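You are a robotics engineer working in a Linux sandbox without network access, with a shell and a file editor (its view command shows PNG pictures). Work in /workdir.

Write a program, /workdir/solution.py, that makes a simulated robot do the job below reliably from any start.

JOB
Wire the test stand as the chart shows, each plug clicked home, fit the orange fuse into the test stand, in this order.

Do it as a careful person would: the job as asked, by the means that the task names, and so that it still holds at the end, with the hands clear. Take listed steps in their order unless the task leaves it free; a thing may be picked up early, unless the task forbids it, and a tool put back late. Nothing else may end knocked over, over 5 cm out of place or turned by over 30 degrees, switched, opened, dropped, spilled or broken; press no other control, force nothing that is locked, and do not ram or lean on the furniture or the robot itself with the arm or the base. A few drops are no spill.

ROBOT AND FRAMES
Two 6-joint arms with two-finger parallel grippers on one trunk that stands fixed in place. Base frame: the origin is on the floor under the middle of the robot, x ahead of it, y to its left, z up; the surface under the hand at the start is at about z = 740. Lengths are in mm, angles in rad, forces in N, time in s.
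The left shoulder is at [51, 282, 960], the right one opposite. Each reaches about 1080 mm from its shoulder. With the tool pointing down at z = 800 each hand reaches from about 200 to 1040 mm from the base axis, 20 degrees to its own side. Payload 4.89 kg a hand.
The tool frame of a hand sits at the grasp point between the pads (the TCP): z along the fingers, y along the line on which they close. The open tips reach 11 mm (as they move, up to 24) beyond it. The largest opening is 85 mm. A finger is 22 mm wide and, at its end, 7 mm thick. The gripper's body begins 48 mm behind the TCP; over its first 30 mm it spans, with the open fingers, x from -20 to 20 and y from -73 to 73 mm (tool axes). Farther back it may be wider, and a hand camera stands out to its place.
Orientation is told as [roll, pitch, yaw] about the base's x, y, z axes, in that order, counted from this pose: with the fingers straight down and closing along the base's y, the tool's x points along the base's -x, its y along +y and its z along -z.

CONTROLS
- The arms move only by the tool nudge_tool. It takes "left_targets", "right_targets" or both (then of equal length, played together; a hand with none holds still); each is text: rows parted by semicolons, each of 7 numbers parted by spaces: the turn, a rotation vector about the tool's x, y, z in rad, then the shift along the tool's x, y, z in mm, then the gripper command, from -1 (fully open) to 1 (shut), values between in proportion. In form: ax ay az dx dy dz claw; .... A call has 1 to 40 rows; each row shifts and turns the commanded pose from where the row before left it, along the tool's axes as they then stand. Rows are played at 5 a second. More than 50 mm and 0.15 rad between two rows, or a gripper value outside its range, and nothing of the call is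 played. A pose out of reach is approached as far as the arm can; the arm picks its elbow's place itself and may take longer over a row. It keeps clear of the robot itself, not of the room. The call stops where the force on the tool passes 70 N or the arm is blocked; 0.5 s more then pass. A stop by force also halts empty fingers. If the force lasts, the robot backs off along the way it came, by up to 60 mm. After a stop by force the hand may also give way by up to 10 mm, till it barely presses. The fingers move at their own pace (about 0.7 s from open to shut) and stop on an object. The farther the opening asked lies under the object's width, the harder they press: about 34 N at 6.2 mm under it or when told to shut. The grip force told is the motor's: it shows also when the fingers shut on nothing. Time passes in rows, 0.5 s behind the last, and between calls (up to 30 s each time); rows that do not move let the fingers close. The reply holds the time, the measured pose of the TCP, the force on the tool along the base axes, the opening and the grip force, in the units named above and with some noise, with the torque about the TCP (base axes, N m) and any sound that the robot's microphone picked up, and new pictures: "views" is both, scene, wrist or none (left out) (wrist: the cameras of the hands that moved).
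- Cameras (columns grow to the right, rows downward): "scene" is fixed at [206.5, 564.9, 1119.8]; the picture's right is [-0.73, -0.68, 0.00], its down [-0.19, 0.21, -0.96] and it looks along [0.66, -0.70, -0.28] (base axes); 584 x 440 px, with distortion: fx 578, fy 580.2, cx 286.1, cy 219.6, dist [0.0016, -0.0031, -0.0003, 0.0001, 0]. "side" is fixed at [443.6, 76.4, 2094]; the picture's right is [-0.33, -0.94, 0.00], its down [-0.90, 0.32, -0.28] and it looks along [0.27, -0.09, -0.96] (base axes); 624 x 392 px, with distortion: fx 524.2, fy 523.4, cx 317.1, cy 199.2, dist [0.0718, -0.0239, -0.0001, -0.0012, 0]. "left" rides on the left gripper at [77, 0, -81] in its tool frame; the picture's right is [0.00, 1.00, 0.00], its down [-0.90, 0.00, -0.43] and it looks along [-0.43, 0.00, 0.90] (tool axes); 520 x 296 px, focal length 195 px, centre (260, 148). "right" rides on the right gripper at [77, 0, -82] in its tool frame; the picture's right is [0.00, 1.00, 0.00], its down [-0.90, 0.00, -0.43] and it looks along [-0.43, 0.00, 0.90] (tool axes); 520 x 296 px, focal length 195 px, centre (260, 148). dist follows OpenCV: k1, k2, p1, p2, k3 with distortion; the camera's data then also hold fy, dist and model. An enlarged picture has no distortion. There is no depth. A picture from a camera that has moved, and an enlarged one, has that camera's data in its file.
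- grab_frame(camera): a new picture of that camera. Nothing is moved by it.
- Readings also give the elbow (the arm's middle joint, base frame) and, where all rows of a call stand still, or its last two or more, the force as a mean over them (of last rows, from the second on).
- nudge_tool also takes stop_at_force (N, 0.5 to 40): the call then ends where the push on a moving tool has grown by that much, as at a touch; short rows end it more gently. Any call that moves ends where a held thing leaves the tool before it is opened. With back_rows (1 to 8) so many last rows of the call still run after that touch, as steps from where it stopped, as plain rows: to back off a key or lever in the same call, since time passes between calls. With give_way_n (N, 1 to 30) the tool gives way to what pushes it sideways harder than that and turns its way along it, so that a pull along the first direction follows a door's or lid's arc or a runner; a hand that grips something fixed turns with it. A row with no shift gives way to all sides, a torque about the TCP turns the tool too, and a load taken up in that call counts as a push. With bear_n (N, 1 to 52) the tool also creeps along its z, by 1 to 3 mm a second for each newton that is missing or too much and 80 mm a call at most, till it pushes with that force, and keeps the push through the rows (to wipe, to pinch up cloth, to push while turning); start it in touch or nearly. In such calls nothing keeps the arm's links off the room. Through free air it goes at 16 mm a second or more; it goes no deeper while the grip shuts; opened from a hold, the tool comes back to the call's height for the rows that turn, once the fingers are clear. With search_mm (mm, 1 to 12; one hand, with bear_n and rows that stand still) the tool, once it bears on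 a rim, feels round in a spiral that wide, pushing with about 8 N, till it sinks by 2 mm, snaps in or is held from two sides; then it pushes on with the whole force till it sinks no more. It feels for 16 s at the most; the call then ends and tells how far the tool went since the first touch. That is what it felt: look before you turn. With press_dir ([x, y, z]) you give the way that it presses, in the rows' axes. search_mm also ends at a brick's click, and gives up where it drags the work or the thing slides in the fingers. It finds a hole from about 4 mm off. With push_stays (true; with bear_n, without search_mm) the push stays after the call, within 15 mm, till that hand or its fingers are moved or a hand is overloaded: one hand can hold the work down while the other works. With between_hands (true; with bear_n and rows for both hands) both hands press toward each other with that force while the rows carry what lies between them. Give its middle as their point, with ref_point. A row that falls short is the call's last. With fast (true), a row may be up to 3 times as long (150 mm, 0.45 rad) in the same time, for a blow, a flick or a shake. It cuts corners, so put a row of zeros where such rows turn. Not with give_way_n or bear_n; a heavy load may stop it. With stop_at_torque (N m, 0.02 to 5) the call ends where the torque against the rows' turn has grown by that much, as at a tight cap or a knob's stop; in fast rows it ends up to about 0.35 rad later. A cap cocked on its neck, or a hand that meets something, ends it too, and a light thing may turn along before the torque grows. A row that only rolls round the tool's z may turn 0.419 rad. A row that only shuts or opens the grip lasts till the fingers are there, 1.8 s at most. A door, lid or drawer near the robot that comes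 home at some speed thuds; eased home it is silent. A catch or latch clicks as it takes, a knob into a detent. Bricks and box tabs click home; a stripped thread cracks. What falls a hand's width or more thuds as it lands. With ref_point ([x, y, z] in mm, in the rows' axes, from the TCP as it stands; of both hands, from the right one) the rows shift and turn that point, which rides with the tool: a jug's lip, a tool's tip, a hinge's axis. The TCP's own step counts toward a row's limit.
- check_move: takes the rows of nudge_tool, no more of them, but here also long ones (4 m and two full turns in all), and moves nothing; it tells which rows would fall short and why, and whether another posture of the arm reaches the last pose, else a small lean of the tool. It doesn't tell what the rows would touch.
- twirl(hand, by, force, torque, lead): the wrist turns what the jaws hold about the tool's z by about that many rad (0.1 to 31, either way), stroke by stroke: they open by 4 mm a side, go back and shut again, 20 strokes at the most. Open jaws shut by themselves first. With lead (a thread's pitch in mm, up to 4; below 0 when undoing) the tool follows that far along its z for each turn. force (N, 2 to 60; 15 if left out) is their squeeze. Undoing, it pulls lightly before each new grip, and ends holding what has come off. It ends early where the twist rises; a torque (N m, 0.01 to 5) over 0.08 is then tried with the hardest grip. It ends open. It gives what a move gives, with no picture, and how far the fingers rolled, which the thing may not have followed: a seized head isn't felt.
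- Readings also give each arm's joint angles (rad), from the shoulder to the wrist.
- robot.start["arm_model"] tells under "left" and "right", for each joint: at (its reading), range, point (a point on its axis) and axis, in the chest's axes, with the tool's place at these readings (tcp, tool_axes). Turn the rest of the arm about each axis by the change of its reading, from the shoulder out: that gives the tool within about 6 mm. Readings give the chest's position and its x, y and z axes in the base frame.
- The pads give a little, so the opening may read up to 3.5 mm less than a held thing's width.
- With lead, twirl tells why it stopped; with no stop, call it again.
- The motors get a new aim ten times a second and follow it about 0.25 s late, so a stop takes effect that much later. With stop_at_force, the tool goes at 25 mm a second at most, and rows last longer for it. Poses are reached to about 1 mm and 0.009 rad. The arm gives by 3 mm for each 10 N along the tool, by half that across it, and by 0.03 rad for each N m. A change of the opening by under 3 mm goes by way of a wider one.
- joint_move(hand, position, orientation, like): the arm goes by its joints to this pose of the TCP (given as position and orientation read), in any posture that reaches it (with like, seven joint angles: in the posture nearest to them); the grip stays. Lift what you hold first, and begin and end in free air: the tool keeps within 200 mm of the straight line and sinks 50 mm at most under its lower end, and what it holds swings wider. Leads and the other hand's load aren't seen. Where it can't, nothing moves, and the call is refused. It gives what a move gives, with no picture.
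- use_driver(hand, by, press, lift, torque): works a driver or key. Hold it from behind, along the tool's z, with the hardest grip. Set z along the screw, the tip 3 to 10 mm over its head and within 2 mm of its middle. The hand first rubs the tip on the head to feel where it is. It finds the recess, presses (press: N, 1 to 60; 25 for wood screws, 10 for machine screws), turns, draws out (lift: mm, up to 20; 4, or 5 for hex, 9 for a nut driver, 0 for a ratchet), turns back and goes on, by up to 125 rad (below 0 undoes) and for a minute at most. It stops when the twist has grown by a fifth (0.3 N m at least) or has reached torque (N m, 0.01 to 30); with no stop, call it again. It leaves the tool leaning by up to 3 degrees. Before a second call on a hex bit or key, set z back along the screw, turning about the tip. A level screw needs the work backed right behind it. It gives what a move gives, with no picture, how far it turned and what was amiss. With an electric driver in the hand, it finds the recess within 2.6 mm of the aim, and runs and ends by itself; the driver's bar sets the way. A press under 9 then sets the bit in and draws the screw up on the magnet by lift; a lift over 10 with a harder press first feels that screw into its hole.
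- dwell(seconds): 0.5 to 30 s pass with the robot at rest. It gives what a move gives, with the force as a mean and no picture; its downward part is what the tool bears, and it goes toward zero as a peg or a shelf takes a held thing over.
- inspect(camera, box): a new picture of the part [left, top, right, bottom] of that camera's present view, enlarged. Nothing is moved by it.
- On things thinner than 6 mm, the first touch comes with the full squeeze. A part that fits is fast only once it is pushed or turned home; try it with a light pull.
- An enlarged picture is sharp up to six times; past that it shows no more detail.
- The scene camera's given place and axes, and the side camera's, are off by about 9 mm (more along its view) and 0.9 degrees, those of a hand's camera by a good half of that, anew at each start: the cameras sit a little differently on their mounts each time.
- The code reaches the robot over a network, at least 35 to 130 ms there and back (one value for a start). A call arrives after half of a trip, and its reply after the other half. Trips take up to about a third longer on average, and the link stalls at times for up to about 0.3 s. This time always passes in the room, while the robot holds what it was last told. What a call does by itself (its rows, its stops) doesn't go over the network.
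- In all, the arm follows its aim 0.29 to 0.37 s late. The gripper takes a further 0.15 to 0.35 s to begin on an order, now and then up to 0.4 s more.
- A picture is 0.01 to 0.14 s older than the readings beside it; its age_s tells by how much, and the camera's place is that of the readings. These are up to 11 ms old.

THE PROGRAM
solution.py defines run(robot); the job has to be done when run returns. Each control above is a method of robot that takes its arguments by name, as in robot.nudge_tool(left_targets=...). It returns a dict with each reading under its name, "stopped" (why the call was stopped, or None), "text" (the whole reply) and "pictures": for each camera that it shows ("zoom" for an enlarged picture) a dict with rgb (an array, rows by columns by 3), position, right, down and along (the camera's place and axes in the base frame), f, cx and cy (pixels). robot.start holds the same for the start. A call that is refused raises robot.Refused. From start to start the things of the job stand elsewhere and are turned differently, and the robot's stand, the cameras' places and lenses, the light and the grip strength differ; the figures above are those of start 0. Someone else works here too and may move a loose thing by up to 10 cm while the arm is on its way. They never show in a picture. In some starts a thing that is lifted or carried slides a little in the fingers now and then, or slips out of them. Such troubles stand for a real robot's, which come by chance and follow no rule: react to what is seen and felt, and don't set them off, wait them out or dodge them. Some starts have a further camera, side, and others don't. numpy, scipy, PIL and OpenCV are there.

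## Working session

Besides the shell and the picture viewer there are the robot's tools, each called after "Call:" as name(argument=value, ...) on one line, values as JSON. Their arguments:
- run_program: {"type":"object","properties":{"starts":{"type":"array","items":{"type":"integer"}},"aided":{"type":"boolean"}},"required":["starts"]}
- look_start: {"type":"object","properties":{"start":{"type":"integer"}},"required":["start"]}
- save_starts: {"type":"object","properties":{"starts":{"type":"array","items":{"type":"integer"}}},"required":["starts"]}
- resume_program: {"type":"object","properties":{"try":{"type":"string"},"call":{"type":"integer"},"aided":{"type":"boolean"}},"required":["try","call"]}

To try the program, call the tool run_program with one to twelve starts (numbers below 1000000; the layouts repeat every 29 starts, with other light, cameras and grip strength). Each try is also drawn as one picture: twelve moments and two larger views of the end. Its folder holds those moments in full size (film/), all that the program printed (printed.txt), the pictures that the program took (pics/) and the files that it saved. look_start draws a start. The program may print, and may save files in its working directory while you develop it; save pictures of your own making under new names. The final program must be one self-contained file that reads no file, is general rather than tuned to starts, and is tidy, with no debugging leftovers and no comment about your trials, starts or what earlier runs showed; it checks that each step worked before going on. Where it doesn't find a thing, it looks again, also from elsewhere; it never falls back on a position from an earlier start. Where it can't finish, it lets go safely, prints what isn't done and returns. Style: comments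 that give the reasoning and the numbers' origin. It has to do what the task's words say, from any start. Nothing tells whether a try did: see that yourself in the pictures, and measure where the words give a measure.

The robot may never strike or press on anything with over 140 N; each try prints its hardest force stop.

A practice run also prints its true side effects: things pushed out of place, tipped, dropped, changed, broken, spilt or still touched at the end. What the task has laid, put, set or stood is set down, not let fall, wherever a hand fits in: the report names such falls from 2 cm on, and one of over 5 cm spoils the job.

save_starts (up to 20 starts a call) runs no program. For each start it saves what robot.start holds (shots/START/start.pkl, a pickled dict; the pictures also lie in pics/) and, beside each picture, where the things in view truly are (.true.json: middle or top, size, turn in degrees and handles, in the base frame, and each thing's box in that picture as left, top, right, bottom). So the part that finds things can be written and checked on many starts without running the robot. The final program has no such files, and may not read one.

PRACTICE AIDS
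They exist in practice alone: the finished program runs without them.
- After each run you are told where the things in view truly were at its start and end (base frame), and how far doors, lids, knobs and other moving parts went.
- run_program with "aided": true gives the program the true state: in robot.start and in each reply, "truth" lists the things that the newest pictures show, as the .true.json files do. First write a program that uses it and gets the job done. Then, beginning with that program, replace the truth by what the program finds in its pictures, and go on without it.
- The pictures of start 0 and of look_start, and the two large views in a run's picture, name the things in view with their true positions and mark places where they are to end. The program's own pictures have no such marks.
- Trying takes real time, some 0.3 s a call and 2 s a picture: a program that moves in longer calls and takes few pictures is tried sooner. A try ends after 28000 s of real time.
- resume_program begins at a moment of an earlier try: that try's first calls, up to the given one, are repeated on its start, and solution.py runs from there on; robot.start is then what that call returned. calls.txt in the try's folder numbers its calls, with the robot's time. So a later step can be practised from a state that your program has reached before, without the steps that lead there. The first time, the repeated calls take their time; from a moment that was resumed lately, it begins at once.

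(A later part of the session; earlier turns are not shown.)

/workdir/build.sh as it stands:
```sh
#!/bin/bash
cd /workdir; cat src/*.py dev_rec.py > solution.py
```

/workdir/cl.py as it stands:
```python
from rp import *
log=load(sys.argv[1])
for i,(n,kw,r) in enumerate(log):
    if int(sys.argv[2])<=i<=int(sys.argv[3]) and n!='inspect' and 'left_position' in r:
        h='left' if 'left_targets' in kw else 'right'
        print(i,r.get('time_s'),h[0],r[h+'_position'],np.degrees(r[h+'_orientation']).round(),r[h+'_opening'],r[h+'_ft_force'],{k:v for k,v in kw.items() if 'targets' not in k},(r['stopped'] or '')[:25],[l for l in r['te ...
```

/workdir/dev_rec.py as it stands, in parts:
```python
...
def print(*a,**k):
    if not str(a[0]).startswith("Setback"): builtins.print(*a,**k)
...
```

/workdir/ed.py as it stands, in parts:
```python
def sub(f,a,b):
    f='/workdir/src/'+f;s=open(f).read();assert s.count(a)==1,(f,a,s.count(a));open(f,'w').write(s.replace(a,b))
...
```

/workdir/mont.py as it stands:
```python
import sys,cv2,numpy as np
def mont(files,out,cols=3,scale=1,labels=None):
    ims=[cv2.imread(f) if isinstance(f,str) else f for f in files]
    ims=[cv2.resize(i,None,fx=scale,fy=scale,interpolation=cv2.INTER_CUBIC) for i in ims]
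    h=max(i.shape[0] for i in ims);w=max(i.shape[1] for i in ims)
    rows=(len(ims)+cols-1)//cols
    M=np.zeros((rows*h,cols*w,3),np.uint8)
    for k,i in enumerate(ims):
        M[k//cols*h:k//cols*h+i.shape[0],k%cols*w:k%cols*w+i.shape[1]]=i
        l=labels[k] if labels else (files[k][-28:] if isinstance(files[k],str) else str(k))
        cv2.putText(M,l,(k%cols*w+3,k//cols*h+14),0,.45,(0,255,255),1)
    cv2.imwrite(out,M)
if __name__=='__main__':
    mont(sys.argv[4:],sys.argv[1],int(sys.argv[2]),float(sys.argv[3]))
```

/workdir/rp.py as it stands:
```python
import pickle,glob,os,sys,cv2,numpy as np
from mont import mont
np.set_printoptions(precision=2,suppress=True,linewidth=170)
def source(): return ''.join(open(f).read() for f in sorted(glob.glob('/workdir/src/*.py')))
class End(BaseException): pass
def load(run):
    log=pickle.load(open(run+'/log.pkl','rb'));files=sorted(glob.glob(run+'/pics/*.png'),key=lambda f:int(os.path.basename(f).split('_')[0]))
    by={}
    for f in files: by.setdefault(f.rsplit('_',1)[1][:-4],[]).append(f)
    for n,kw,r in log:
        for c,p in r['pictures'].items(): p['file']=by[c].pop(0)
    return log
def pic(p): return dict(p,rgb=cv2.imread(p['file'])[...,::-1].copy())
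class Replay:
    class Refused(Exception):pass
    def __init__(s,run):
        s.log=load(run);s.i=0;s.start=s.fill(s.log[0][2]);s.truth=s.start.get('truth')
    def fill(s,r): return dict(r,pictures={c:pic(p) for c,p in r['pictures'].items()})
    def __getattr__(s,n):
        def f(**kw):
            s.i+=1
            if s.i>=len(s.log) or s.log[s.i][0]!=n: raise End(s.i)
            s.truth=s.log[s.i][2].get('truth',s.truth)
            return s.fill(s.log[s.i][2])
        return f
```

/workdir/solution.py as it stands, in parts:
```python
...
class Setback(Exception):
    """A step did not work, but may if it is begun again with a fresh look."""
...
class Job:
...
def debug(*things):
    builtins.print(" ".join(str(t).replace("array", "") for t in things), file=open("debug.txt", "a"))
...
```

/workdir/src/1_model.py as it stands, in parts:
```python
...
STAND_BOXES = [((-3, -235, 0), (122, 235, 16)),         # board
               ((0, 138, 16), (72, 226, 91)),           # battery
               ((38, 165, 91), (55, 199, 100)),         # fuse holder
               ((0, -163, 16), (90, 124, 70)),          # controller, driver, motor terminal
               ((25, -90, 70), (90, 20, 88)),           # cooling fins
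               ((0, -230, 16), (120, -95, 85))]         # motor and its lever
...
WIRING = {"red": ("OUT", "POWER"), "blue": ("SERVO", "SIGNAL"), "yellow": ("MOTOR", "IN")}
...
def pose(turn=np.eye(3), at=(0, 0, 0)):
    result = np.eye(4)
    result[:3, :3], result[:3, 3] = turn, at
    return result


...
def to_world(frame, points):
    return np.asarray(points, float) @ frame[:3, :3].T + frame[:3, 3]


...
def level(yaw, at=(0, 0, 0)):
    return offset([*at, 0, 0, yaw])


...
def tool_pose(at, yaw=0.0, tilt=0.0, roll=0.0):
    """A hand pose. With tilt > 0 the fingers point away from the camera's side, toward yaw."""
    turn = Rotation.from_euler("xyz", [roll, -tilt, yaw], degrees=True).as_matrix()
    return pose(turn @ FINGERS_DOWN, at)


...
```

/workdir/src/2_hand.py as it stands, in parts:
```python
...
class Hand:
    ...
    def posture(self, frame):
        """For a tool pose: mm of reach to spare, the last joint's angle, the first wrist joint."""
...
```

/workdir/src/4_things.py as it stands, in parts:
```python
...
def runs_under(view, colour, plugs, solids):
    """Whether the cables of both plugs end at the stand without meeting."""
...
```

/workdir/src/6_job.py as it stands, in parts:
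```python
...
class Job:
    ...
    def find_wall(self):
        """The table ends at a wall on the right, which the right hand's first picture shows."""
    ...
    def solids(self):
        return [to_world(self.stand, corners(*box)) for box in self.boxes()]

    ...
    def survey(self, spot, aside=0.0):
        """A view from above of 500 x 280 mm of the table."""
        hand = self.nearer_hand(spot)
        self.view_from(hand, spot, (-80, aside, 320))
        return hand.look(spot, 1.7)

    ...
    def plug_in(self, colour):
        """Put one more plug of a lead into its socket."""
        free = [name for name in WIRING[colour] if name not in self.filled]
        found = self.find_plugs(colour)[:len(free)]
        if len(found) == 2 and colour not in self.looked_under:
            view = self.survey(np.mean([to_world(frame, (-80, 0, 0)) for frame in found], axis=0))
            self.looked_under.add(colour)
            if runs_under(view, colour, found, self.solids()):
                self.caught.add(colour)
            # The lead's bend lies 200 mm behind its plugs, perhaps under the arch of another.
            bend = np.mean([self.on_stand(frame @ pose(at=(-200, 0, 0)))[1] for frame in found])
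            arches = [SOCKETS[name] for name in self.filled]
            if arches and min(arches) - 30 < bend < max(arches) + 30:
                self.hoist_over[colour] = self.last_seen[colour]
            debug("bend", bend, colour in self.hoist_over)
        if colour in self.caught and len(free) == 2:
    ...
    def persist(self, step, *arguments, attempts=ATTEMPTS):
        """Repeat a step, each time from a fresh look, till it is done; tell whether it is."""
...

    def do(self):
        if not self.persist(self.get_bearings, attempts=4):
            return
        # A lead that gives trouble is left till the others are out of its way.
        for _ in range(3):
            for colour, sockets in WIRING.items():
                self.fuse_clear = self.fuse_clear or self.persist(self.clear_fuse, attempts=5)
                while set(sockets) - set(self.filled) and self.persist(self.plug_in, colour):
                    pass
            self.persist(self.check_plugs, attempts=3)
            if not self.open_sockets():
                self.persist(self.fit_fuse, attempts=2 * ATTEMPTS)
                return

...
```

```bash
cd /workdir && python3 cl.py runs/022_start18 0 100 | cut -c1-200; cat ex1.txt; cat mk.py
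```

```text
0 309.1 r [809.8, -15.1, 868.0] [  0. -15.  -2.] 24.8 [-0.1, -0.1, 0.2] {}  
1 310.0 l [448.1, 301.9, 1018.8] [-0. -0. -0.] 85.1 [-0.5, 0.4, -0.1] {}  
2 310.9 r [810.0, -15.0, 867.9] [  0. -15.  -2.] 24.8 [0.1, -0.2, 0.4] {}  
3 314.6 r [451.4, -298.6, 1021.9] [0. 0. 0.] 24.8 [0.6, -0.5, -0.4] {}  
4 318.5 l [713.3, 132.0, 981.5] [ 0. -2.  0.] 85.1 [0.0, -0.5, 0.2] {}  
6 321.9 l [800.0, 55.1, 988.2] [-0. -3.  0.] 85.1 [-0.6, 0.7, 0.3] {}  
8 324.4 l [753.9, -20.7, 982.3] [-0. -3.  0.] 85.1 [0.1, -1.1, -0.3] {}  
10 331.1 l [782.3, 194.6, 881.9] [ 0. -2. -0.] 85.1 [0.9, -1.3, -0.7] {}  
12 333.8 l [708.7, 126.1, 912.5] [  0. -24.  -0.] 85.1 [0.4, -0.7, 0.5] {}  
14 336.6 l [782.8, 48.7, 878.1] [-0. -2.  0.] 85.1 [0.6, -0.4, 0.4] {}  
16 343.4 l [754.4, 126.8, 825.4] [ -0.   0. 106.] 18.7 [0.8, -0.3, 1.1] {}  
18 346.2 l [753.9, 124.1, 781.9] [ -0.   0. 106.] 18.7 [0.1, 0.3, 0.1] {'stop_at_force': 8}  
19 348.3 l [754.2, 124.2, 764.9] [  0.   0. 106.] 18.7 [0.0, 0.5, -0.1] {'stop_at_force': 5}  
20 349.6 l [754.1, 124.2, 764.9] [  0.   0. 106.] 12.4 [-0.8, -0.2, -0.8] {}  
21 354.1 l [706.7, 131.0, 804.7] [ 0.  0. -1.] 12.4 [-0.1, -0.4, 0.1] {'stop_at_force': 3}  
22 360.2 r [889.7, -1.2, 879.1] [  0.  19. -92.] 85.4 [0.9, -0.3, 0.2] {}  
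23 363.1 r [888.7, 5.9, 829.2] [  0.  20. -92.] 85.4 [-0.4, 1.0, -0.1] {'stop_at_force': 6}  
24 365.2 r [889.4, 5.1, 830.9] [  0.  20. -91.] 74.9 [-2.2, -0.9, 0.1] {}  
25 367.4 r [890.9, 6.0, 832.3] [ -0.  20. -92.] 74.9 [5.6, -1.5, -21.8] {}  
26 374.5 l [671.3, 131.0, 956.8] [ 0. -0. -2.] 12.4 [0.4, 0.3, 0.9] {'stop_at_force': 9}  
27 376.0 r [888.5, 6.8, 834.2] [  0.  20. -91.] 74.9 [-6.0, 5.2, -10.4] {}  
28 377.7 r [888.2, 6.8, 834.9] [  0.  20. -91.] 85.3 [0.2, 1.2, 0.4] {}  
29 378.8 r [890.1, 2.0, 892.0] [  0.  20. -92.] 85.3 [-0.3, -0.2, 0.9] {}  
30 382.9 r [450.2, -300.4, 1020.1] [-0.  0. -0.] 85.3 [0.1, -0.7, -0.4] {}  
31 388.6 l [737.3, -31.6, 786.5] [-0. -0. -1.] 12.4 [0.2, 0.5, 0.6] {}  
32 391.8 l [738.7, -32.3, 764.7] [ 0.  0. -2.] 12.4 [0.3, -0.2, -0.1] {'stop_at_force': 3} stopped in row 13 (left h 
33 393.1 l [738.7, -32.3, 764.7] [ 0.  0. -2.] 25.3 [0.3, 0.2, 0.8] {}  
34 394.4 l [737.9, -31.9, 826.0] [ 0.  0. -2.] 25.3 [1.3, -1.2, 0.4] {}  
35 397.1 l [737.6, -32.0, 979.3] [ 0. -3. -0.] 85.2 [-0.2, 0.6, 0.1] {}  
37 401.9 l [447.5, 297.6, 1020.5] [-0. -0.  0.] 85.2 [0.1, -0.1, -0.3] {}  
38 405.8 r [769.9, -206.7, 920.0] [ -0. -40.  -2.] 85.3 [0.4, 0.0, 0.1] {}  
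40 409.5 r [773.9, 52.2, 877.4] [-0. -2.  0.] 85.3 [0.0, 0.0, -0.5] {}  
42 412.3 r [700.7, -23.2, 913.5] [  0. -24.  -0.] 85.3 [0.0, 0.8, 0.4] {}  
44 415.0 r [773.6, -96.4, 880.2] [-0. -2.  0.] 85.3 [-0.8, -0.3, 0.0] {}  
46 421.2 r [732.2, -4.3, 826.9] [  0. -15. -47.] 25.5 [-0.7, 1.0, 0.9] {}  
48 424.0 r [739.7, -15.2, 779.3] [ -0. -15. -48.] 25.5 [0.8, 0.3, -0.4] {'stop_at_force': 8}  
49 425.9 r [741.9, -17.6, 767.3] [ -0. -15. -47.] 25.5 [0.3, -0.2, -0.2] {'stop_at_force': 5}  
50 427.4 r [741.8, -17.4, 767.4] [  0. -15. -47.] 13.0 [-0.3, -0.9, -1.0] {}  
51 443.6 r [754.0, 111.7, 1122.9] [ -0. -15.  -4.] 13.0 [-0.3, 0.5, 0.0] {'stop_at_force': 4}  
52 459.9 r [792.3, -154.7, 884.7] [ -0. -15.  -1.] 13.0 [0.2, 0.3, 0.7] {'stop_at_force': 4}  
53 463.3 r [802.0, -204.4, 835.8] [ -0. -15.  -1.] 13.0 [0.7, 0.0, 0.6] {'stop_at_force': 4}  
54 464.6 r [800.8, -203.3, 803.0] [ -0. -15.  -1.] 13.0 [0.2, 0.2, 0.3] {}  
56 466.3 r [809.3, -203.6, 804.6] [  0. -14.  -1.] 13.0 [0.4, 0.3, -0.2] {'stop_at_force': 6}  
57 467.6 r [811.4, -205.1, 802.1] [ -0. -14.  -1.] 13.0 [-0.1, -0.6, 0.5] {'stop_at_force': 6}  
58 468.9 r [810.7, -203.7, 803.1] [  0. -15.  -1.] 13.0 [1.1, 0.0, -0.8] {'stop_at_force': 6}  
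59 472.6 r [827.9, -204.7, 803.2] [  0. -14.  -1.] 13.0 [-11.5, -3.1, -0.6] {'stop_at_force': 14}  ['heard: snap']
60 473.5 r [827.8, -204.8, 802.9] [  0. -15.  -1.] 13.0 [0.7, -3.5, -3.1] {}  
61 475.2 r [827.8, -204.8, 803.0] [  0. -15.  -1.] 25.8 [-0.3, -0.4, 0.5] {}  
62 476.5 r [813.3, -206.8, 860.7] [  0. -15.  -1.] 25.8 [0.2, -0.5, 0.1] {}  
63 479.6 r [738.3, -34.0, 982.5] [ 0. -3.  0.] 85.3 [0.0, -0.8, 0.5] {}  
65 482.1 r [742.7, -113.0, 982.0] [ 0. -3. -0.] 85.3 [0.5, -0.4, -0.3] {}  
67 485.7 r [770.5, -107.5, 919.6] [ -1. -40.  -1.] 85.3 [-0.2, 0.3, 0.9] {}  
69 489.4 r [718.2, 133.2, 880.2] [ 0. -2.  0.] 85.3 [0.1, 0.7, -0.2] {}  
71 492.1 r [644.7, 53.8, 913.5] [ -0. -24.   0.] 85.3 [-0.9, -0.1, -0.2] {}  
73 494.9 r [719.3, -16.8, 881.5] [ 0. -2.  0.] 85.3 [0.0, -0.1, 0.6] {}  
75 501.6 r [689.5, 33.4, 825.1] [  0. -15.  90.] 25.7 [0.5, 0.2, 0.6] {}  
77 504.4 r [690.1, 45.1, 780.0] [  0. -15.  91.] 25.7 [0.0, 0.4, -0.6] {'stop_at_force': 8}  
78 506.2 r [689.0, 50.9, 767.6] [  0. -15.  91.] 25.7 [0.7, -0.3, 0.0] {'stop_at_force': 5}  
79 507.7 r [689.1, 50.8, 767.6] [  0. -15.  91.] 13.0 [0.1, -0.8, 0.0] {}  
80 518.8 r [801.5, -105.9, 835.1] [  0. -15.  -1.] 13.0 [0.2, -0.5, 1.0] {'stop_at_force': 4}  
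81 520.1 r [801.8, -106.0, 803.7] [ -0. -15.  -1.] 13.0 [-0.8, -0.5, -0.1] {}  
83 521.8 r [813.7, -106.2, 803.7] [ -0. -15.  -1.] 13.0 [0.2, -0.4, -0.9] {'stop_at_force': 6}  
84 523.1 r [812.9, -106.7, 803.8] [  0. -15.  -1.] 13.0 [-1.4, -0.3, -0.1] {'stop_at_force': 6}  
85 524.4 r [812.3, -106.0, 802.5] [ -0. -15.  -1.] 13.0 [-0.4, 1.2, 1.0] {'stop_at_force': 6}  
86 525.7 r [812.4, -106.0, 802.6] [ -0. -15.  -1.] 13.0 [-0.4, -0.4, 0.6] {'stop_at_force': 6}  
87 529.4 r [830.4, -106.7, 803.7] [ -0. -15.  -2.] 13.0 [-12.0, -1.6, 1.8] {'stop_at_force': 14}  ['heard: snap']
88 530.2 r [830.2, -106.8, 803.5] [  0. -15.  -2.] 13.0 [-1.5, 0.7, -0.2] {}  
89 531.5 r [830.2, -106.8, 803.6] [  0. -15.  -2.] 25.0 [0.2, 0.8, 0.6] {}  
90 533.0 r [813.2, -106.7, 861.5] [  0. -15.  -2.] 25.0 [0.2, 0.0, -0.7] {}  
91 535.9 r [741.8, -37.8, 980.1] [ 0. -3.  0.] 85.0 [-0.1, 0.2, -0.9] {}  
def shot():
    v=job.survey(to_world(job.stand,(-110,130,0)))
job.hoist_over={}
job.persist(job.plug_in,'blue',attempts=3);shot()
job.persist(job.plug_in,'blue',attempts=2);shot()
print(list(job.filled))
# mk.py 'code' RUN:call ... : a solution.py that resumes from these states (told apart by the time) and runs code
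from rp import *
import base64
states={}
for a in sys.argv[2:]:
    run,call=a.split(':');s=[s for s in pickle.load(open(f'runs/{run}/snaps.pkl','rb')) if s[0]==int(call)][0]
    log=pickle.load(open(f'runs/{run}/log.pkl','rb'));r=[r for n,k,r in log[:int(call)+1] if 'left_position' in r][-1]
    states[tuple(r['left_position']+r['right_position'])]=s[3]
code=sys.argv[1]
open('solution.py','w').write(source()+open('dev_rec.py').read()+f'''
import base64
def _run(robot):
    S=pickle.loads(base64.b64decode({base64.b64encode(pickle.dumps(states))!r}))
    here=np.r_[robot.start['left_position'],robot.start['right_position']]
    key=min(S,key=lambda k:np.abs(here-k).sum());debug('state off',np.abs(here-key).max())
    job=restore(robot,S[key])
    for h in job.hands: h.move(rest=1)
'''+''.join('    '+l+'\n' for l in code.split('\n')))
```

```bash
cd /workdir && python3 zs.py runs/022_start18 0 100 1.5 1.9 && echo ok; cat zs.py
```

```text
9
ok
from rp import *
# zs.py RUN from to [minzoom maxzoom] : montage of the zoom pictures between two calls
log=load(sys.argv[1]);lo,hi=(float(sys.argv[4]),float(sys.argv[5])) if len(sys.argv)>4 else (0,99)
ims=[];lab=[]
for i,(n,kw,r) in enumerate(log):
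    if n in('inspect','grab_frame') and int(sys.argv[2])<=i<=int(sys.argv[3]):
        p=list(r['pictures'].values())[0];z=p['f']/195
        if lo<=z<=hi: ims.append(cv2.resize(cv2.convertScaleAbs(cv2.imread(p['file']),alpha=1.25),(520,296)));lab.append(f"{i} {kw['camera'][0]} t{r.get('time_s',0):.0f}")
mont(ims,'v/m.png',3 if len(ims)<10 else 4,1 if len(ims)<7 else .8,lab);print(len(ims))
```

View /workdir/v/m.png

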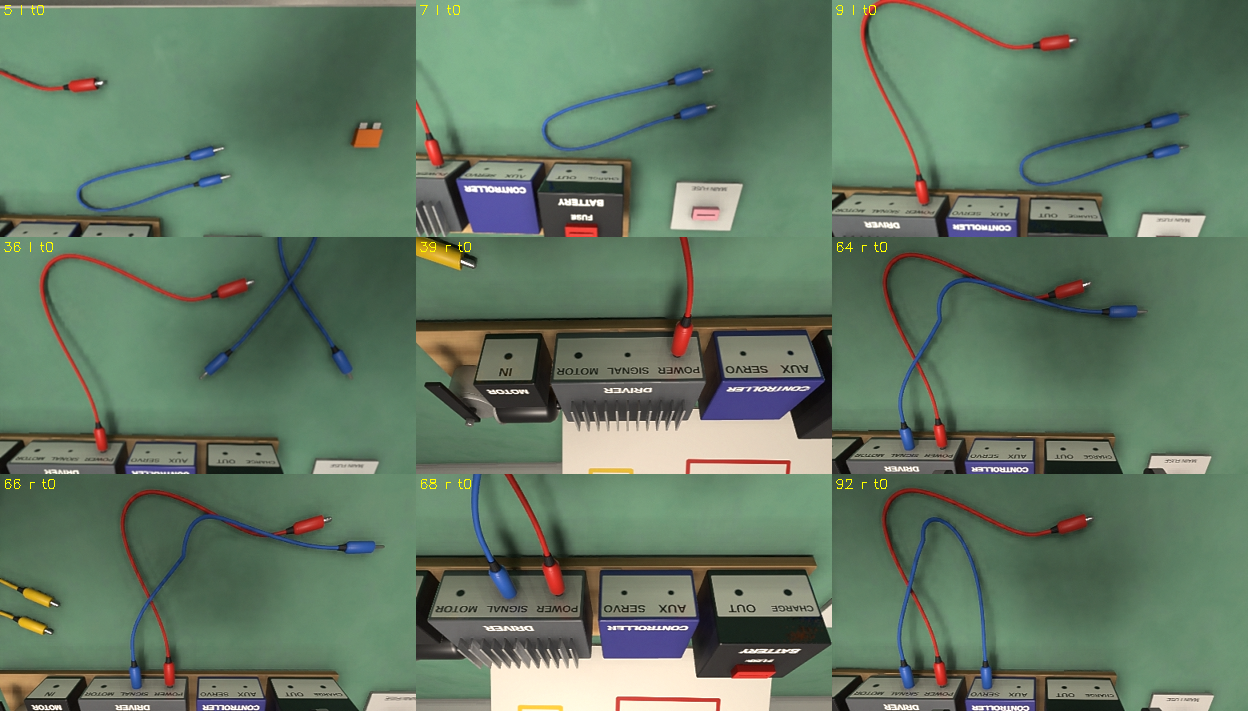

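```bash
cd /workdir && grep -n "STEP\|lifted\|SETBACK" runs/021_start18/debug.txt | head -30; grep -c lifted runs/021_*/debug.txt runs/015_*/debug.txt runs/014_*/debug.txt; cat sm.sh; cat dev_rec.py
```

```text
67:SETBACK the blue plug did not snap home
83:SETBACK the blue plug did not snap home
99:SETBACK the blue plug did not snap home
runs/021_start12/debug.txt:0
runs/021_start14/debug.txt:0
runs/021_start18/debug.txt:0
runs/021_start21/debug.txt:0
runs/021_start22/debug.txt:0
runs/021_start24/debug.txt:0
runs/021_start26/debug.txt:0
runs/021_start27/debug.txt:0
runs/021_start28/debug.txt:0
runs/021_start54/debug.txt:0
runs/015_start11/debug.txt:0
runs/015_start13/debug.txt:0
runs/015_start14/debug.txt:0
runs/015_start15/debug.txt:0
runs/015_start17/debug.txt:0
runs/015_start37/debug.txt:0
runs/015_start4/debug.txt:0
runs/015_start5/debug.txt:0
runs/015_start54/debug.txt:1
runs/015_start7/debug.txt:0
runs/014_start10/debug.txt:0
runs/014_start2/debug.txt:0
runs/014_start3/debug.txt:1
runs/014_start30/debug.txt:1
runs/014_start35/debug.txt:1
runs/014_start37/debug.txt:0
runs/014_start4/debug.txt:0
runs/014_start49/debug.txt:0
runs/014_start52/debug.txt:0
runs/014_start54/debug.txt:1
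#!/bin/bash
# summary of a batch
for d in /workdir/runs/$1_start*; do echo "== ${d##*_}: $(grep -h 'gap orange' $d/debug.txt | tail -1 | cut -c17-) $(grep -h 'Not done' $d/printed.txt | tr '\n' ' ')"; grep SETBACK $d/debug.txt | cut -c9-140 | sort | uniq -c; done

import pickle, time
np.set_printoptions(precision=2,suppress=True,linewidth=160)
import builtins
def print(*a,**k):
    if not str(a[0]).startswith("Setback"): builtins.print(*a,**k)
def debug(*things):
    builtins.print(" ".join(str(t).replace("array", "") for t in things), file=open("debug.txt", "a"))
def _tell(self, frame):
    local = np.linalg.inv(self.stand) @ frame
    return local[:3, 3].round(1), Rotation.from_matrix(local[:3, :3]).as_euler("ZYX", True).round(1)
def _error(self, thing, frame):
    truth = [t["centre"] for t in self.robot.truth or [] if t["name"].startswith(thing.colour) and "lead" not in t["name"]]
    centre = to_world(frame, ((thing.nose + (-25 if isinstance(thing, Plug) else -11)) / 2, 0, 0))
    return min((centre - t for t in truth), key=np.linalg.norm).round(1) if truth else None
Job.tell=_tell;Job.error=_error
class Recorder:
    def __init__(s,robot):
        s.r=robot;s.Refused=robot.Refused;s.start=robot.start;s.log=[('start',{},s.strip(robot.start))];s.truth=robot.start.get('truth')
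    def strip(s,r):
        r=dict(r);r['pictures']={c:{k:v for k,v in p.items() if k!='rgb'} for c,p in r.get('pictures',{}).items()};return r
    def __getattr__(s,n):
        def f(**kw):
            r=getattr(s.r,n)(**kw);s.log.append((n,kw,s.strip(r)));s.truth=r.get('truth',s.truth);return r
        return f
    def save(s): pickle.dump(s.log,open('log.pkl','wb'))
_run=run
def run(robot):
    rec=Recorder(robot);t=time.time()
    try:_run(rec)
    finally:
        rec.save();print('real',round(time.time()-t),'cpu',round(time.process_time()))
def snapshot(job):
    d={k:v for k,v in job.__dict__.items() if k not in('robot','hands','left','right','active','load','filled')}
    d['_filled']={k:p.colour for k,p in job.filled.items()};d['_active']=job.active and job.active.name
    d['_hands']={h.name:{k:v for k,v in h.__dict__.items() if k!='robot'} for h in job.hands}
    import copy;return copy.deepcopy(d)
def restore(robot,d):
    job=Job.__new__(Job);job.robot=robot;job.load=None;d=dict(d);hs=d.pop('_hands')
    for n,hd in hs.items():
        h=Hand.__new__(Hand);h.__dict__.update(hd);h.robot=robot;h.read(robot.start);setattr(job,n,h)
    job.hands=(job.left,job.right);a=d.pop('_active');job.active=a and getattr(job,a)
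    job.filled={k:Plug(c,k) for k,c in d.pop('_filled').items()};job.__dict__.update(d);return job
SNAPS=[]
def _wrap(name):
    f=getattr(Job,name)
    def g(self,*a):
        if self.load is None:
            SNAPS.append((len(self.robot.log)-1,name,a if name=='plug_in' else (),snapshot(self)));debug('STEP',len(self.robot.log)-1,name,*(a if name=='plug_in' else ()))
            pickle.dump(SNAPS,open('snaps.pkl','wb'))
        return f(self,*a)
    setattr(Job,name,g)
for _n in('plug_in','fit_fuse','clear_fuse'): _wrap(_n)
```

```bash
cd /workdir && cat ed.py && python3 - <<'EOF'
from ed import *
f='src/6_job.py'
sub(f,'''            if runs_under(view, colour, found, self.solids()):''','''            if runs_under(view, colour, found, self.solids()[:len(STAND_BOXES)]):''')
sub(f,'''                while set(sockets) - set(self.filled) and self.persist(self.plug_in, colour):
                    pass
''','''                self.wire(colour)
''')
sub(f,'''            for colour, sockets in WIRING.items():
                self.fuse_clear''','''            for colour in WIRING:
                self.fuse_clear''')
sub(f,'''    def do(self):
''','''    def wire(self, colour):
        """Put in both plugs of a lead. If the second can't be had, the first is used to fetch it."""
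        for afresh in False, True:
            fitted = [plug for plug in self.filled.values() if plug.colour == colour]
            if afresh and not (len(fitted) == 1 and self.persist(self.unplug, *fitted, attempts=2)):
                return
            while set(WIRING[colour]) - set(self.filled) and self.persist(self.plug_in, colour):
                pass

    def do(self):
''')
EOF
./build.sh; cat > ex2.txt <<'EOF'
def shot():
    v=job.survey(to_world(job.stand,(-110,0,0)))
job.hoist_over={}
col=[c for c in WIRING if len(set(WIRING[c])&set(job.filled))==1][0]
shot()
job.persist(job.unplug,[p for p in job.filled.values() if p.colour==col][0],attempts=2);shot()
job.persist(job.plug_in,col,attempts=3);shot()
job.persist(job.plug_in,col,attempts=3);shot()
print(list(job.filled))
EOF
python3 mk.py "$(cat ex2.txt)" 021_start12:191 021_start22:240
```

```text
def sub(f,a,b):
    f='/workdir/src/'+f;s=open(f).read();assert s.count(a)==1,(f,a,s.count(a));open(f,'w').write(s.replace(a,b))
def cut(f,a,b,new):
    "replace from the start of a up to the start of b"
    f='/workdir/src/'+f;s=open(f).read();assert s.count(a)==1,(f,a,s.count(a));i=s.index(a);j=s.index(b,i+1) if b else len(s);open(f,'w').write(s[:i]+new+s[j:])Traceback (most recent call last):
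  File "<stdin>", line 3, in <module>
  File "/workdir/ed.py", line 2, in sub
    f='/workdir/src/'+f;s=open(f).read();assert s.count(a)==1,(f,a,s.count(a));open(f,'w').write(s.replace(a,b))
                          ~~~~^^^
FileNotFoundError: [Errno 2] No such file or directory: '/workdir/src/src/6_job.py'
```

```bash
cd /workdir && python3 - <<'EOF'
from ed import *
f='6_job.py'
sub(f,'''            if runs_under(view, colour, found, self.solids()):''','''            if runs_under(view, colour, found, self.solids()[:len(STAND_BOXES)]):''')
sub(f,'''                while set(sockets) - set(self.filled) and self.persist(self.plug_in, colour):
                    pass
''','''                self.wire(colour)
''')
sub(f,'''            for colour, sockets in WIRING.items():
                self.fuse_clear''','''            for colour in WIRING:
                self.fuse_clear''')
sub(f,'''    def do(self):
''','''    def wire(self, colour):
        """Put in both plugs of a lead. If the second can't be had, the first is used to fetch it."""
        for afresh in False, True:
            fitted = [plug for plug in self.filled.values() if plug.colour == colour]
            if afresh and not (len(fitted) == 1 and self.persist(self.unplug, *fitted, attempts=2)):
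                return
            while set(WIRING[colour]) - set(self.filled) and self.persist(self.plug_in, colour):
                pass

    def do(self):
''')
EOF
./build.sh; python3 mk.py "$(cat ex2.txt)" 021_start12:191 021_start22:240
```

```text
(no output)
```

Call:
resume_program(try="021_start12", call=191, aided=true)

```text
start 12: the program crashed; ended at 592 s after 49 calls; force stops 0; side effects: none; picture: runs/023_start12/film.png
truly, at the start (base frame, mm): red patch lead middle [808.0, -123.0, 743.0]; red patch plug middle [721.0, -27.0, 746.0], turned -151.0 degrees; red patch plug middle [868.0, -15.0, 746.0], turned -10.0 degrees; blue patch lead middle [813.0, 72.0, 744.0]; blue patch plug middle [777.0, 178.0, 746.0], turned -173.0 degrees; blue patch plug middle [817.0, 184.0, 746.0], turned -173.0 degrees; yellow patch lead middle [790.0, -370.0, 743.0]; yellow patch plug middle [808.0, -263.0, 746.0], turned 138.0 degrees; yellow patch plug middle [845.0, -277.0, 746.0], turned 152.0 degrees; test stand middle [948.0, -105.0, 790.0], turned -87.0 degrees
truly, at the end (base frame, mm): red patch lead middle [752.0, -52.0, 743.0]; red patch plug middle [838.0, 42.0, 747.0], turned 129.0 degrees; red patch plug middle [863.0, -119.0, 747.0], turned -115.0 degrees; blue patch lead middle [746.0, -11.0, 762.0]; blue patch plug middle [875.0, -47.0, 782.0], turned -87.0 degrees; blue patch plug middle [725.0, 117.0, 747.0], turned -30.0 degrees; yellow patch lead middle [790.0, -370.0, 743.0]; yellow patch plug middle [808.0, -263.0, 746.0], turned 138.0 degrees; yellow patch plug middle [845.0, -277.0, 746.0], turned 152.0 degrees; test stand middle [950.0, -105.0, 790.0], turned -87.0 degrees; fuse board middle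 [988.0, 208.0, 748.0], turned -78.0 degrees; orange fuse middle [733.0, 380.0, 745.0], turned -87.0 degrees
real 197 cpu 41
Traceback (most recent call last):
  File "solution.py", line 1537, in run
    try:_run(rec)
        ~~~~^^^^^
  File "solution.py", line 1576, in _run
    job.persist(job.plug_in,col,attempts=3);shot()
    ~~~~~~~~~~~^^^^^^^^^^^^^^^^^^^^^^^^^^^^
  File "solution.py", line 1461, in persist
    if step(*arguments):
       ~~~~^^^^^^^^^^^^
  File "solution.py", line 1558, in g
    return f(self,*a)
  File "solution.py", line 1412, in plug_in
    to_left = np.cross(UP, sum(frame[:3, 0] for frame in found))
ValueError: At least one array has zero dimension
```

```bash
cd /workdir && ./build.sh && cat >> solution.py <<'EOF'

_pi=Job.plug_in;_un=Job.unplug;DONE=set()
def plug_in(self,colour):
    if colour not in DONE and len(set(WIRING[colour])&set(self.filled))==1: raise Setback('forced')
    return _pi(self,colour)
def unplug(self,plug):
    debug('STEP',len(self.robot.log)-1,'unplug',plug.socket)
    r=_un(self,plug);DONE.add(plug.colour);return r
Job.plug_in=plug_in;Job.unplug=unplug
EOF
```

```text
(no output)
```

Call:
run_program(starts=[41,47,51,31], aided=true)

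```text
start 41: the program ran to its end; ended at 1029 s after 292 calls; force stops 0; side effects: none; picture: runs/024_start41/film.png
truly, at the start (base frame, mm): red patch lead middle [808.0, -123.0, 743.0]; red patch plug middle [721.0, -27.0, 746.0], turned -151.0 degrees; red patch plug middle [868.0, -15.0, 746.0], turned -10.0 degrees; blue patch lead middle [813.0, 72.0, 744.0]; blue patch plug middle [777.0, 178.0, 746.0], turned -173.0 degrees; blue patch plug middle [817.0, 184.0, 746.0], turned -173.0 degrees; yellow patch lead middle [790.0, -370.0, 743.0]; yellow patch plug middle [808.0, -263.0, 746.0], turned 138.0 degrees; yellow patch plug middle [845.0, -277.0, 746.0], turned 152.0 degrees; test stand middle [948.0, -105.0, 790.0], turned -87.0 degrees
truly, at the end (base frame, mm): red patch lead middle [842.0, -40.0, 755.0]; red patch plug middle [867.0, 51.0, 782.0], turned 86.0 degrees; red patch plug middle [873.0, 41.0, 746.0], turned -175.0 degrees; blue patch lead middle [795.0, -19.0, 759.0]; blue patch plug middle [758.0, 161.0, 747.0], turned -9.0 degrees; blue patch plug middle [878.0, -144.0, 782.0], turned 91.0 degrees; yellow patch lead middle [763.0, -221.0, 753.0]; yellow patch plug middle [877.0, -186.0, 782.0], turned -82.0 degrees; yellow patch plug middle [858.0, -266.0, 747.0], turned 89.0 degrees; test stand middle [948.0, -105.0, 790.0], turned -87.0 degrees; orange fuse middle [731.0, 381.0, 745.0], turned -88.0 degrees
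Not done: no plug is in the socket POWER.
Not done: no plug is in the socket SERVO.
Not done: no plug is in the socket IN.
Not done: the orange fuse is not fitted.
real 1544 cpu 436

start 47: the program ran to its end; ended at 1014 s after 299 calls; force stops 0; side effects: none; picture: runs/024_start47/film.png
truly, at the start (base frame, mm): red patch lead middle [723.0, -132.0, 743.0]; red patch plug middle [755.0, -27.0, 746.0], turned -25.0 degrees; red patch plug middle [770.0, -41.0, 746.0], turned 165.0 degrees; blue patch lead middle [803.0, 28.0, 745.0]; blue patch plug middle [753.0, 128.0, 746.0], turned -164.0 degrees; blue patch plug middle [791.0, 138.0, 746.0], turned -164.0 degrees; yellow patch lead middle [711.0, -421.0, 743.0]; yellow patch plug middle [741.0, -316.0, 746.0], turned 131.0 degrees; yellow patch plug middle [777.0, -334.0, 746.0], turned 146.0 degrees; test stand middle [910.0, -173.0, 790.0], turned -91.0 degrees; orange fuse middle [702.0, 144.0, 745.0], turned -153.0 degrees
truly, at the end (base frame, mm): red patch lead middle [724.0, -79.0, 750.0]; red patch plug middle [840.0, -12.0, 782.0], turned 85.0 degrees; red patch plug middle [788.0, -209.0, 747.0], turned 41.0 degrees; blue patch lead middle [798.0, -99.0, 755.0]; blue patch plug middle [716.0, 56.0, 748.0], turned 76.0 degrees; blue patch plug middle [837.0, -208.0, 782.0], turned 87.0 degrees; yellow patch lead middle [713.0, -270.0, 753.0]; yellow patch plug middle [834.0, -249.0, 782.0], turned -89.0 degrees; yellow patch plug middle [798.0, -327.0, 747.0], turned 83.0 degrees; test stand middle [910.0, -173.0, 790.0], turned -91.0 degrees; orange fuse middle [726.0, 326.0, 745.0], turned -92.0 degrees
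Not done: no plug is in the socket POWER.
Not done: no plug is in the socket SERVO.
Not done: no plug is in the socket IN.
Not done: the orange fuse is not fitted.
real 1536 cpu 424

start 51: the program ran to its end; ended at 962 s after 283 calls; force stops 0; side effects: none; picture: runs/024_start51/film.png
truly, at the start (base frame, mm): red patch lead middle [735.0, -107.0, 743.0]; red patch plug middle [760.0, -1.0, 746.0], turned 152.0 degrees; red patch plug middle [796.0, -17.0, 746.0], turned -19.0 degrees; blue patch lead middle [718.0, 44.0, 743.0]; blue patch plug middle [714.0, 155.0, 746.0], turned 11.0 degrees; blue patch plug middle [754.0, 149.0, 746.0], turned 168.0 degrees; yellow patch lead middle [779.0, -361.0, 743.0]; yellow patch plug middle [707.0, -279.0, 746.0], turned -172.0 degrees; yellow patch plug middle [742.0, -259.0, 746.0], turned -157.0 degrees; test stand middle [910.0, -141.0, 790.0], turned -90.0 degrees; orange fuse middle [655.0, 257.0, 745.0], turned -142.0 degrees
truly, at the end (base frame, mm): red patch lead middle [726.0, -66.0, 752.0]; red patch plug middle [836.0, 19.0, 782.0], turned -84.0 degrees; red patch plug middle [794.0, -199.0, 746.0], turned 40.0 degrees; blue patch lead middle [736.0, -91.0, 759.0]; blue patch plug middle [731.0, 73.0, 747.0], turned 178.0 degrees; blue patch plug middle [838.0, -177.0, 783.0], turned 173.0 degrees; yellow patch lead middle [710.0, -238.0, 756.0]; yellow patch plug middle [835.0, -219.0, 782.0], turned 91.0 degrees; yellow patch plug middle [776.0, -225.0, 746.0], turned 135.0 degrees; test stand middle [910.0, -141.0, 790.0], turned -90.0 degrees; orange fuse middle [717.0, 354.0, 745.0], turned -90.0 degrees
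Not done: no plug is in the socket POWER.
Not done: no plug is in the socket SERVO.
Not done: no plug is in the socket IN.
Not done: the orange fuse is not fitted.
real 1434 cpu 400

start 31: the program ran to its end; ended at 1013 s after 279 calls; force stops 0; side effects: none; picture: runs/024_start31/film.png
truly, at the start (base frame, mm): red patch lead middle [718.0, -61.0, 743.0]; red patch plug middle [730.0, 47.0, 746.0], turned 159.0 degrees; red patch plug middle [768.0, 35.0, 746.0], turned -12.0 degrees; blue patch lead middle [762.0, 134.0, 743.0]; blue patch plug middle [731.0, 240.0, 746.0], turned 26.0 degrees; blue patch plug middle [771.0, 244.0, 746.0], turned -177.0 degrees; yellow patch lead middle [728.0, -356.0, 743.0]; yellow patch plug middle [718.0, -248.0, 746.0], turned 152.0 degrees; yellow patch plug middle [758.0, -252.0, 746.0], turned 166.0 degrees; test stand middle [903.0, -88.0, 790.0], turned -92.0 degrees; orange fuse middle [683.0, 205.0, 745.0], turned -78.0 degrees
truly, at the end (base frame, mm): red patch lead middle [696.0, -75.0, 753.0]; red patch plug middle [728.0, 38.0, 747.0], turned -36.0 degrees; red patch plug middle [829.0, -79.0, 782.0], turned -131.0 degrees; blue patch lead middle [748.0, 11.0, 755.0]; blue patch plug middle [736.0, 201.0, 747.0], turned 15.0 degrees; blue patch plug middle [830.0, -121.0, 782.0], turned -75.0 degrees; yellow patch lead middle [705.0, -183.0, 754.0]; yellow patch plug middle [826.0, -163.0, 783.0], turned -145.0 degrees; yellow patch plug middle [792.0, -237.0, 747.0], turned 84.0 degrees; test stand middle [903.0, -88.0, 790.0], turned -92.0 degrees; orange fuse middle [657.0, 439.0, 745.0], turned -134.0 degrees
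Not done: no plug is in the socket OUT.
Not done: no plug is in the socket SERVO.
Not done: no plug is in the socket IN.
Not done: the orange fuse is not fitted.
real 1494 cpu 431
```

```bash
cd /workdir; ./sm.sh 024; grep -A14 -m1 unplug runs/024_start41/debug.txt | cut -c1-170
```

```text
== start31:  Not done: no plug is in the socket OUT. Not done: no plug is in the socket SERVO. Not done: no plug is in the socket IN. Not done: the orange fuse is not fitted. 
     63 forced
      1 the orange fuse slipped out of the fingers
      6 there is no room to lay down the blue plug
      6 there is no room to lay down the red plug
      6 there is no room to lay down the yellow plug
== start41:  Not done: no plug is in the socket POWER. Not done: no plug is in the socket SERVO. Not done: no plug is in the socket IN. Not done: the orange fuse is not fitted. 
     63 forced
      2 the red plug had to be drawn off the stand first
      6 there is no room to lay down the blue plug
      6 there is no room to lay down the red plug
      6 there is no room to lay down the yellow plug
== start47:  Not done: no plug is in the socket POWER. Not done: no plug is in the socket SERVO. Not done: no plug is in the socket IN. Not done: the orange fuse is not fitted. 
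     63 forced
      6 there is no room to lay down the blue plug
      6 there is no room to lay down the red plug
      6 there is no room to lay down the yellow plug
== start51:  Not done: no plug is in the socket POWER. Not done: no plug is in the socket SERVO. Not done: no plug is in the socket IN. Not done: the orange fuse is not fitted. 
     63 forced
      6 there is no room to lay down the blue plug
      6 there is no room to lay down the red plug
      6 there is no room to lay down the yellow plug
STEP 115 unplug OUT
SETBACK there is no room to lay down the red plug
STEP 119 unplug OUT
SETBACK there is no room to lay down the red plug
STEP 123 plug_in blue
bend 90.015194483605 False
options [('SIGNAL', (([-58.3, 290.5,   6.5]), ([87.7,  0. ,  0. ]))), ('SERVO', (([-99.4, 289.2,   6.5]), ([87.7,  0. ,  0. ])))]
track right 6 [0.8  0.05 0.08]
examine blue plug (([-57.4, 292.1,   6.5]), ([84.8,  0. ,  0. ])) 0.89 [ 0.9 -0.4 -0.7]
plan right 2.4 [ 0. 20.  0.] [-8.25  0.   22.42] 26
hover (([-58.2, 292.3,   6.5]), ([85.1,  0. ,  0. ])) 0.78
down [0.67 1.65 0.08] False [ 0.1 -0.3  0.1]
grip 12.9 [-0.5 -0.6 -0.4]
far [-0.7  0.  -0.7]
ready [-17.76   0.87  -0.3 ]
```

```bash
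cd /workdir && grep -n "STEP\|rake\|aside\|plan\|options\|examine" runs/024_start41/debug.txt | head -40 | cut -c1-170; python3 zs.py runs/024_start41 30 122 1.6 1.75
```

```text
2:STEP 28 clear_fuse
3:examine orange fuse (([ 18.2, 297.8,   4.8]), ([90.4,  1.6,  0. ])) 0.81 [-1.3  0.1 -0.5]
4:examine orange fuse (([ 18.1, 297.9,   4.8]), ([90.4,  1.6, -0. ])) 0.8 [-1.4  0.2 -0.5]
5:aside left 6.0 [180.  -0.   0.] [-0.   -0.   19.68] 42 (([-129.8,  495. ,    4.8]), ([180. ,   1.6,   0. ]))
9:STEP 56 plug_in red
11:options [('POWER', (([-15.8,  90.3,   6.5]), ([77.6,  0. ,  0. ]))), ('OUT', (([-161.2,   84.5,    6.5]), ([117.6,   0. ,   0. ])))]
12:examine red plug (([-14. ,  94.2,   6.5]), ([76.2,  0. , -0. ])) 0.89 [ 0.2 -0.2  0.3]
13:rake [ 90.  -0. -35.] [-11.74   0.    20.13] True 8.394740963835488
14:raked False [4.1 0.  5.1]
16:STEP 74 plug_in red
17:options [('POWER', (([-17.2,  92.4,   6.5]), ([77.6,  0. ,  0. ]))), ('OUT', (([-160.6,   85.5,    6.5]), ([117.6,   0. ,   0. ])))]
18:examine red plug (([-16.5,  94. ,   6.5]), ([74.6,  0. , -0. ])) 0.92 [ 0.7 -0.5  0.3]
19:rake [ 90.  -0. -35.] [-11.74   0.    20.13] True 8.394740963835488
20:raked False [ 3.6 -0.8  4.7]
22:STEP 89 plug_in red
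23:options [('POWER', (([-17.7,  92.9,   6.5]), ([77.6,  0. ,  0. ]))), ('OUT', (([-161.1,   86. ,    6.5]), ([117.6,   0. ,   0. ])))]
25:examine red plug (([-162.5,   88.7,    6.5]), ([118.2,   0. ,   0. ])) 0.9 [ 1.  -0.7 -0.7]
26:plan right 6.0 [ 0. 15.  0.] [-6.24  0.   20.64] 26
43:STEP 115 unplug OUT
45:STEP 119 unplug OUT
47:STEP 123 plug_in blue
49:options [('SIGNAL', (([-58.3, 290.5,   6.5]), ([87.7,  0. ,  0. ]))), ('SERVO', (([-99.4, 289.2,   6.5]), ([87.7,  0. ,  0. ])))]
51:examine blue plug (([-57.4, 292.1,   6.5]), ([84.8,  0. ,  0. ])) 0.89 [ 0.9 -0.4 -0.7]
52:plan right 2.4 [ 0. 20.  0.] [-8.25  0.   22.42] 26
69:STEP 153 unplug SIGNAL
71:STEP 159 unplug SIGNAL
73:STEP 165 plug_in yellow
75:options [('MOTOR', (([ -87. , -152.5,    6.5]), ([67.6,  0. ,  0. ]))), ('IN', (([ -50.6, -168. ,    6.5]), ([67.6,  0. ,  0. ])))]
77:examine yellow plug (([ -86.2, -150.1,    6.5]), ([67.2,  0. ,  0. ])) 0.88 [-0.  -0.2  0.3]
78:plan right 5.2 [ 0. 15.  0.] [-6.24  0.   20.64] 22
95:STEP 197 unplug MOTOR
97:STEP 201 unplug MOTOR
110:STEP 215 unplug OUT
112:STEP 219 unplug OUT
121:STEP 223 unplug SIGNAL
123:STEP 229 unplug SIGNAL
132:STEP 235 unplug MOTOR
134:STEP 239 unplug MOTOR
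147:STEP 253 unplug OUT
149:STEP 257 unplug OUT
12
```

View /workdir/v/m.png

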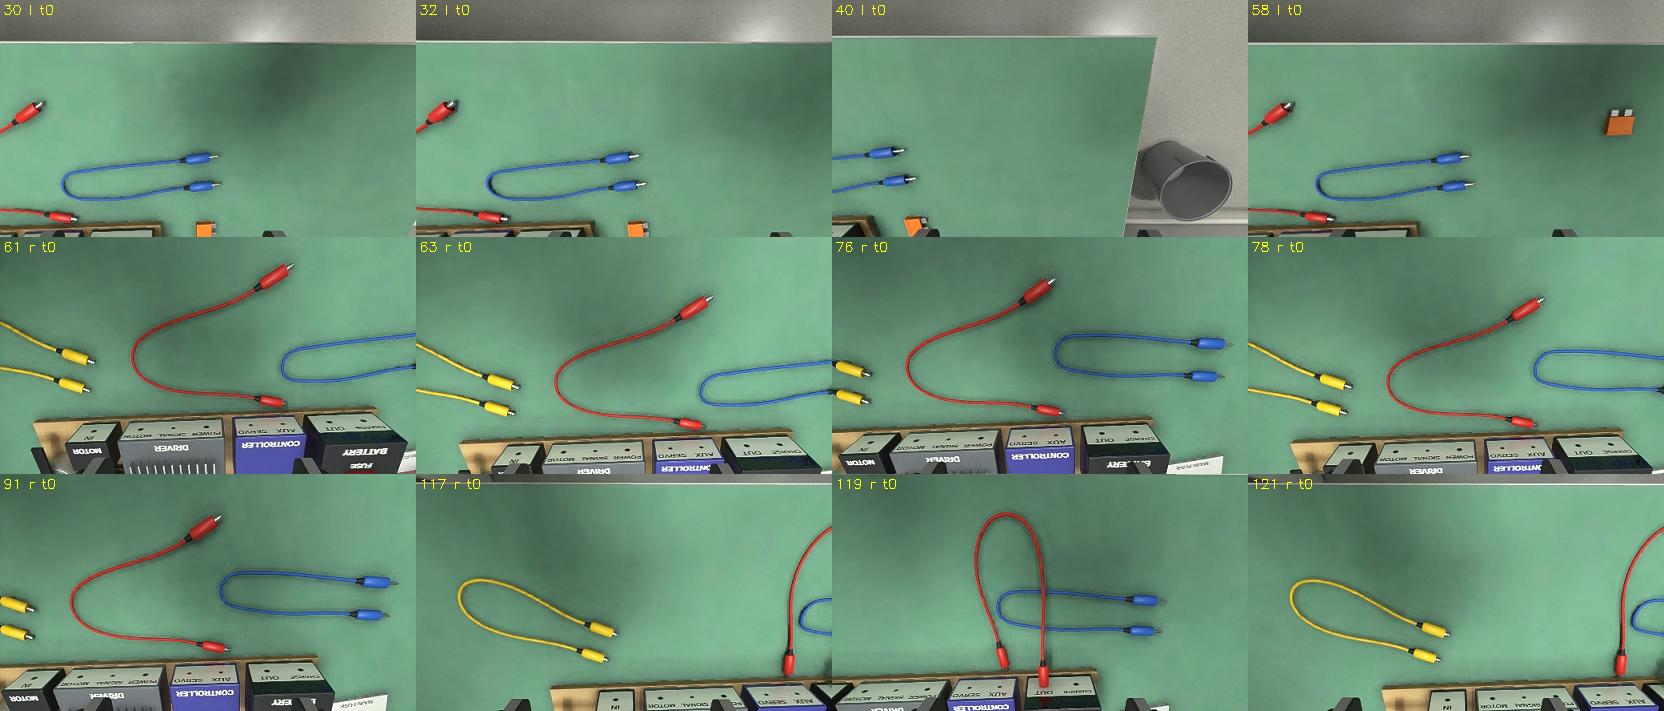

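```bash
cd /workdir && cat rp.py | head -40; cat t17.py | head -30
```

```text
import pickle,glob,os,sys,cv2,numpy as np
from mont import mont
np.set_printoptions(precision=2,suppress=True,linewidth=170)
def source(): return ''.join(open(f).read() for f in sorted(glob.glob('/workdir/src/*.py')))
class End(BaseException): pass
def load(run):
    log=pickle.load(open(run+'/log.pkl','rb'));files=sorted(glob.glob(run+'/pics/*.png'),key=lambda f:int(os.path.basename(f).split('_')[0]))
    by={}
    for f in files: by.setdefault(f.rsplit('_',1)[1][:-4],[]).append(f)
    for n,kw,r in log:
        for c,p in r['pictures'].items(): p['file']=by[c].pop(0)
    return log
def pic(p): return dict(p,rgb=cv2.imread(p['file'])[...,::-1].copy())
class Replay:
    class Refused(Exception):pass
    def __init__(s,run):
        s.log=load(run);s.i=0;s.start=s.fill(s.log[0][2]);s.truth=s.start.get('truth')
    def fill(s,r): return dict(r,pictures={c:pic(p) for c,p in r['pictures'].items()})
    def __getattr__(s,n):
        def f(**kw):
            s.i+=1
            if s.i>=len(s.log) or s.log[s.i][0]!=n: raise End(s.i)
            s.truth=s.log[s.i][2].get('truth',s.truth)
            return s.fill(s.log[s.i][2])
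        return f
from rp import *
import json,time
exec(source()); debug=lambda *a:None
for s in range(29):
    st=pickle.load(open(f'shots/{s}/start.pkl','rb'))
    TT=[t for f in glob.glob(f'shots/{s}/pics/*.true.json') for t in json.load(open(f))['things']]
    T=[t for t in TT if t['name']=='test stand'][0]
    class R: start=st
    J=Job(R);J.stand=level(T['yaw']+90,T['centre'])@pose(at=(-60,0,-50));J.find_wall()
    out=''
    for c,ss in WIRING.items():
        for k in ss:
            p=Plug(c,k);out+=' '+k+':'+''.join(h.name[0] for h in J.able_hands(p,lying(p,to_world(J.stand,(-110,SOCKETS[k],0)),J.yaw)))
            J.filled[k]=p
    f=Fuse();out+=' fuse:'+'/'.join(''.join(h.name[0] for h in J.able_hands(f,lying(f,to_world(J.stand,FUSE_SPOT),J.yaw+y))) for y in f.handy_yaws)
    spot=level(J.yaw,to_world(J.stand,(-19,141,4.8)));t=time.time()
    p=J.plan(J.left,f,spot,raking_grips(f),[shifted(spot,-55*J.stand[:3,0])])
    print(s,J.wall,out,p and (tool_angles(p.grip.tool).round(),p.grip.tool[:3,3].round()),round(time.time()-t,1))
```

```bash
cd /workdir && cat > t19.py <<'EOF'
from rp import *
import json,time
exec(source()); debug=lambda *a:None
R_=[]
for s in range(29):
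    st=pickle.load(open(f'shots/{s}/start.pkl','rb'))
    TT=[t for f in glob.glob(f'shots/{s}/pics/*.true.json') for t in json.load(open(f))['things']]
    T=[t for t in TT if t['name']=='test stand'][0]
    class R: start=st
    J=Job(R);J.stand=level(T['yaw']+90,T['centre'])@pose(at=(-60,0,-50));J.find_wall()
    row=[]
    for h in J.hands:
        for y in (-300,-120,140,290):
            for z in (380,500):
                row.append(h.posture(tool_pose(to_world(J.stand,(-90,y,z+20)),J.yaw,15))[0])
    R_.append(row)
R_=np.array(R_).reshape(29,2,4,2)
print(R_.min(0).round());print(np.median(R_,0).round())
EOF
python3 t19.py
```

```text
[[[-244. -294.]
  [-115. -172.]
  [  31.  -35.]
  [  86.   15.]]

 [[ 118.   45.]
  [ 105.   33.]
  [ -41. -102.]
  [-147. -202.]]]
[[[-181. -234.]
  [ -59. -119.]
  [  86.   16.]
  [ 135.   60.]]

 [[ 163.   85.]
  [ 131.   56.]
  [  26.  -39.]
  [ -59. -119.]]]
```

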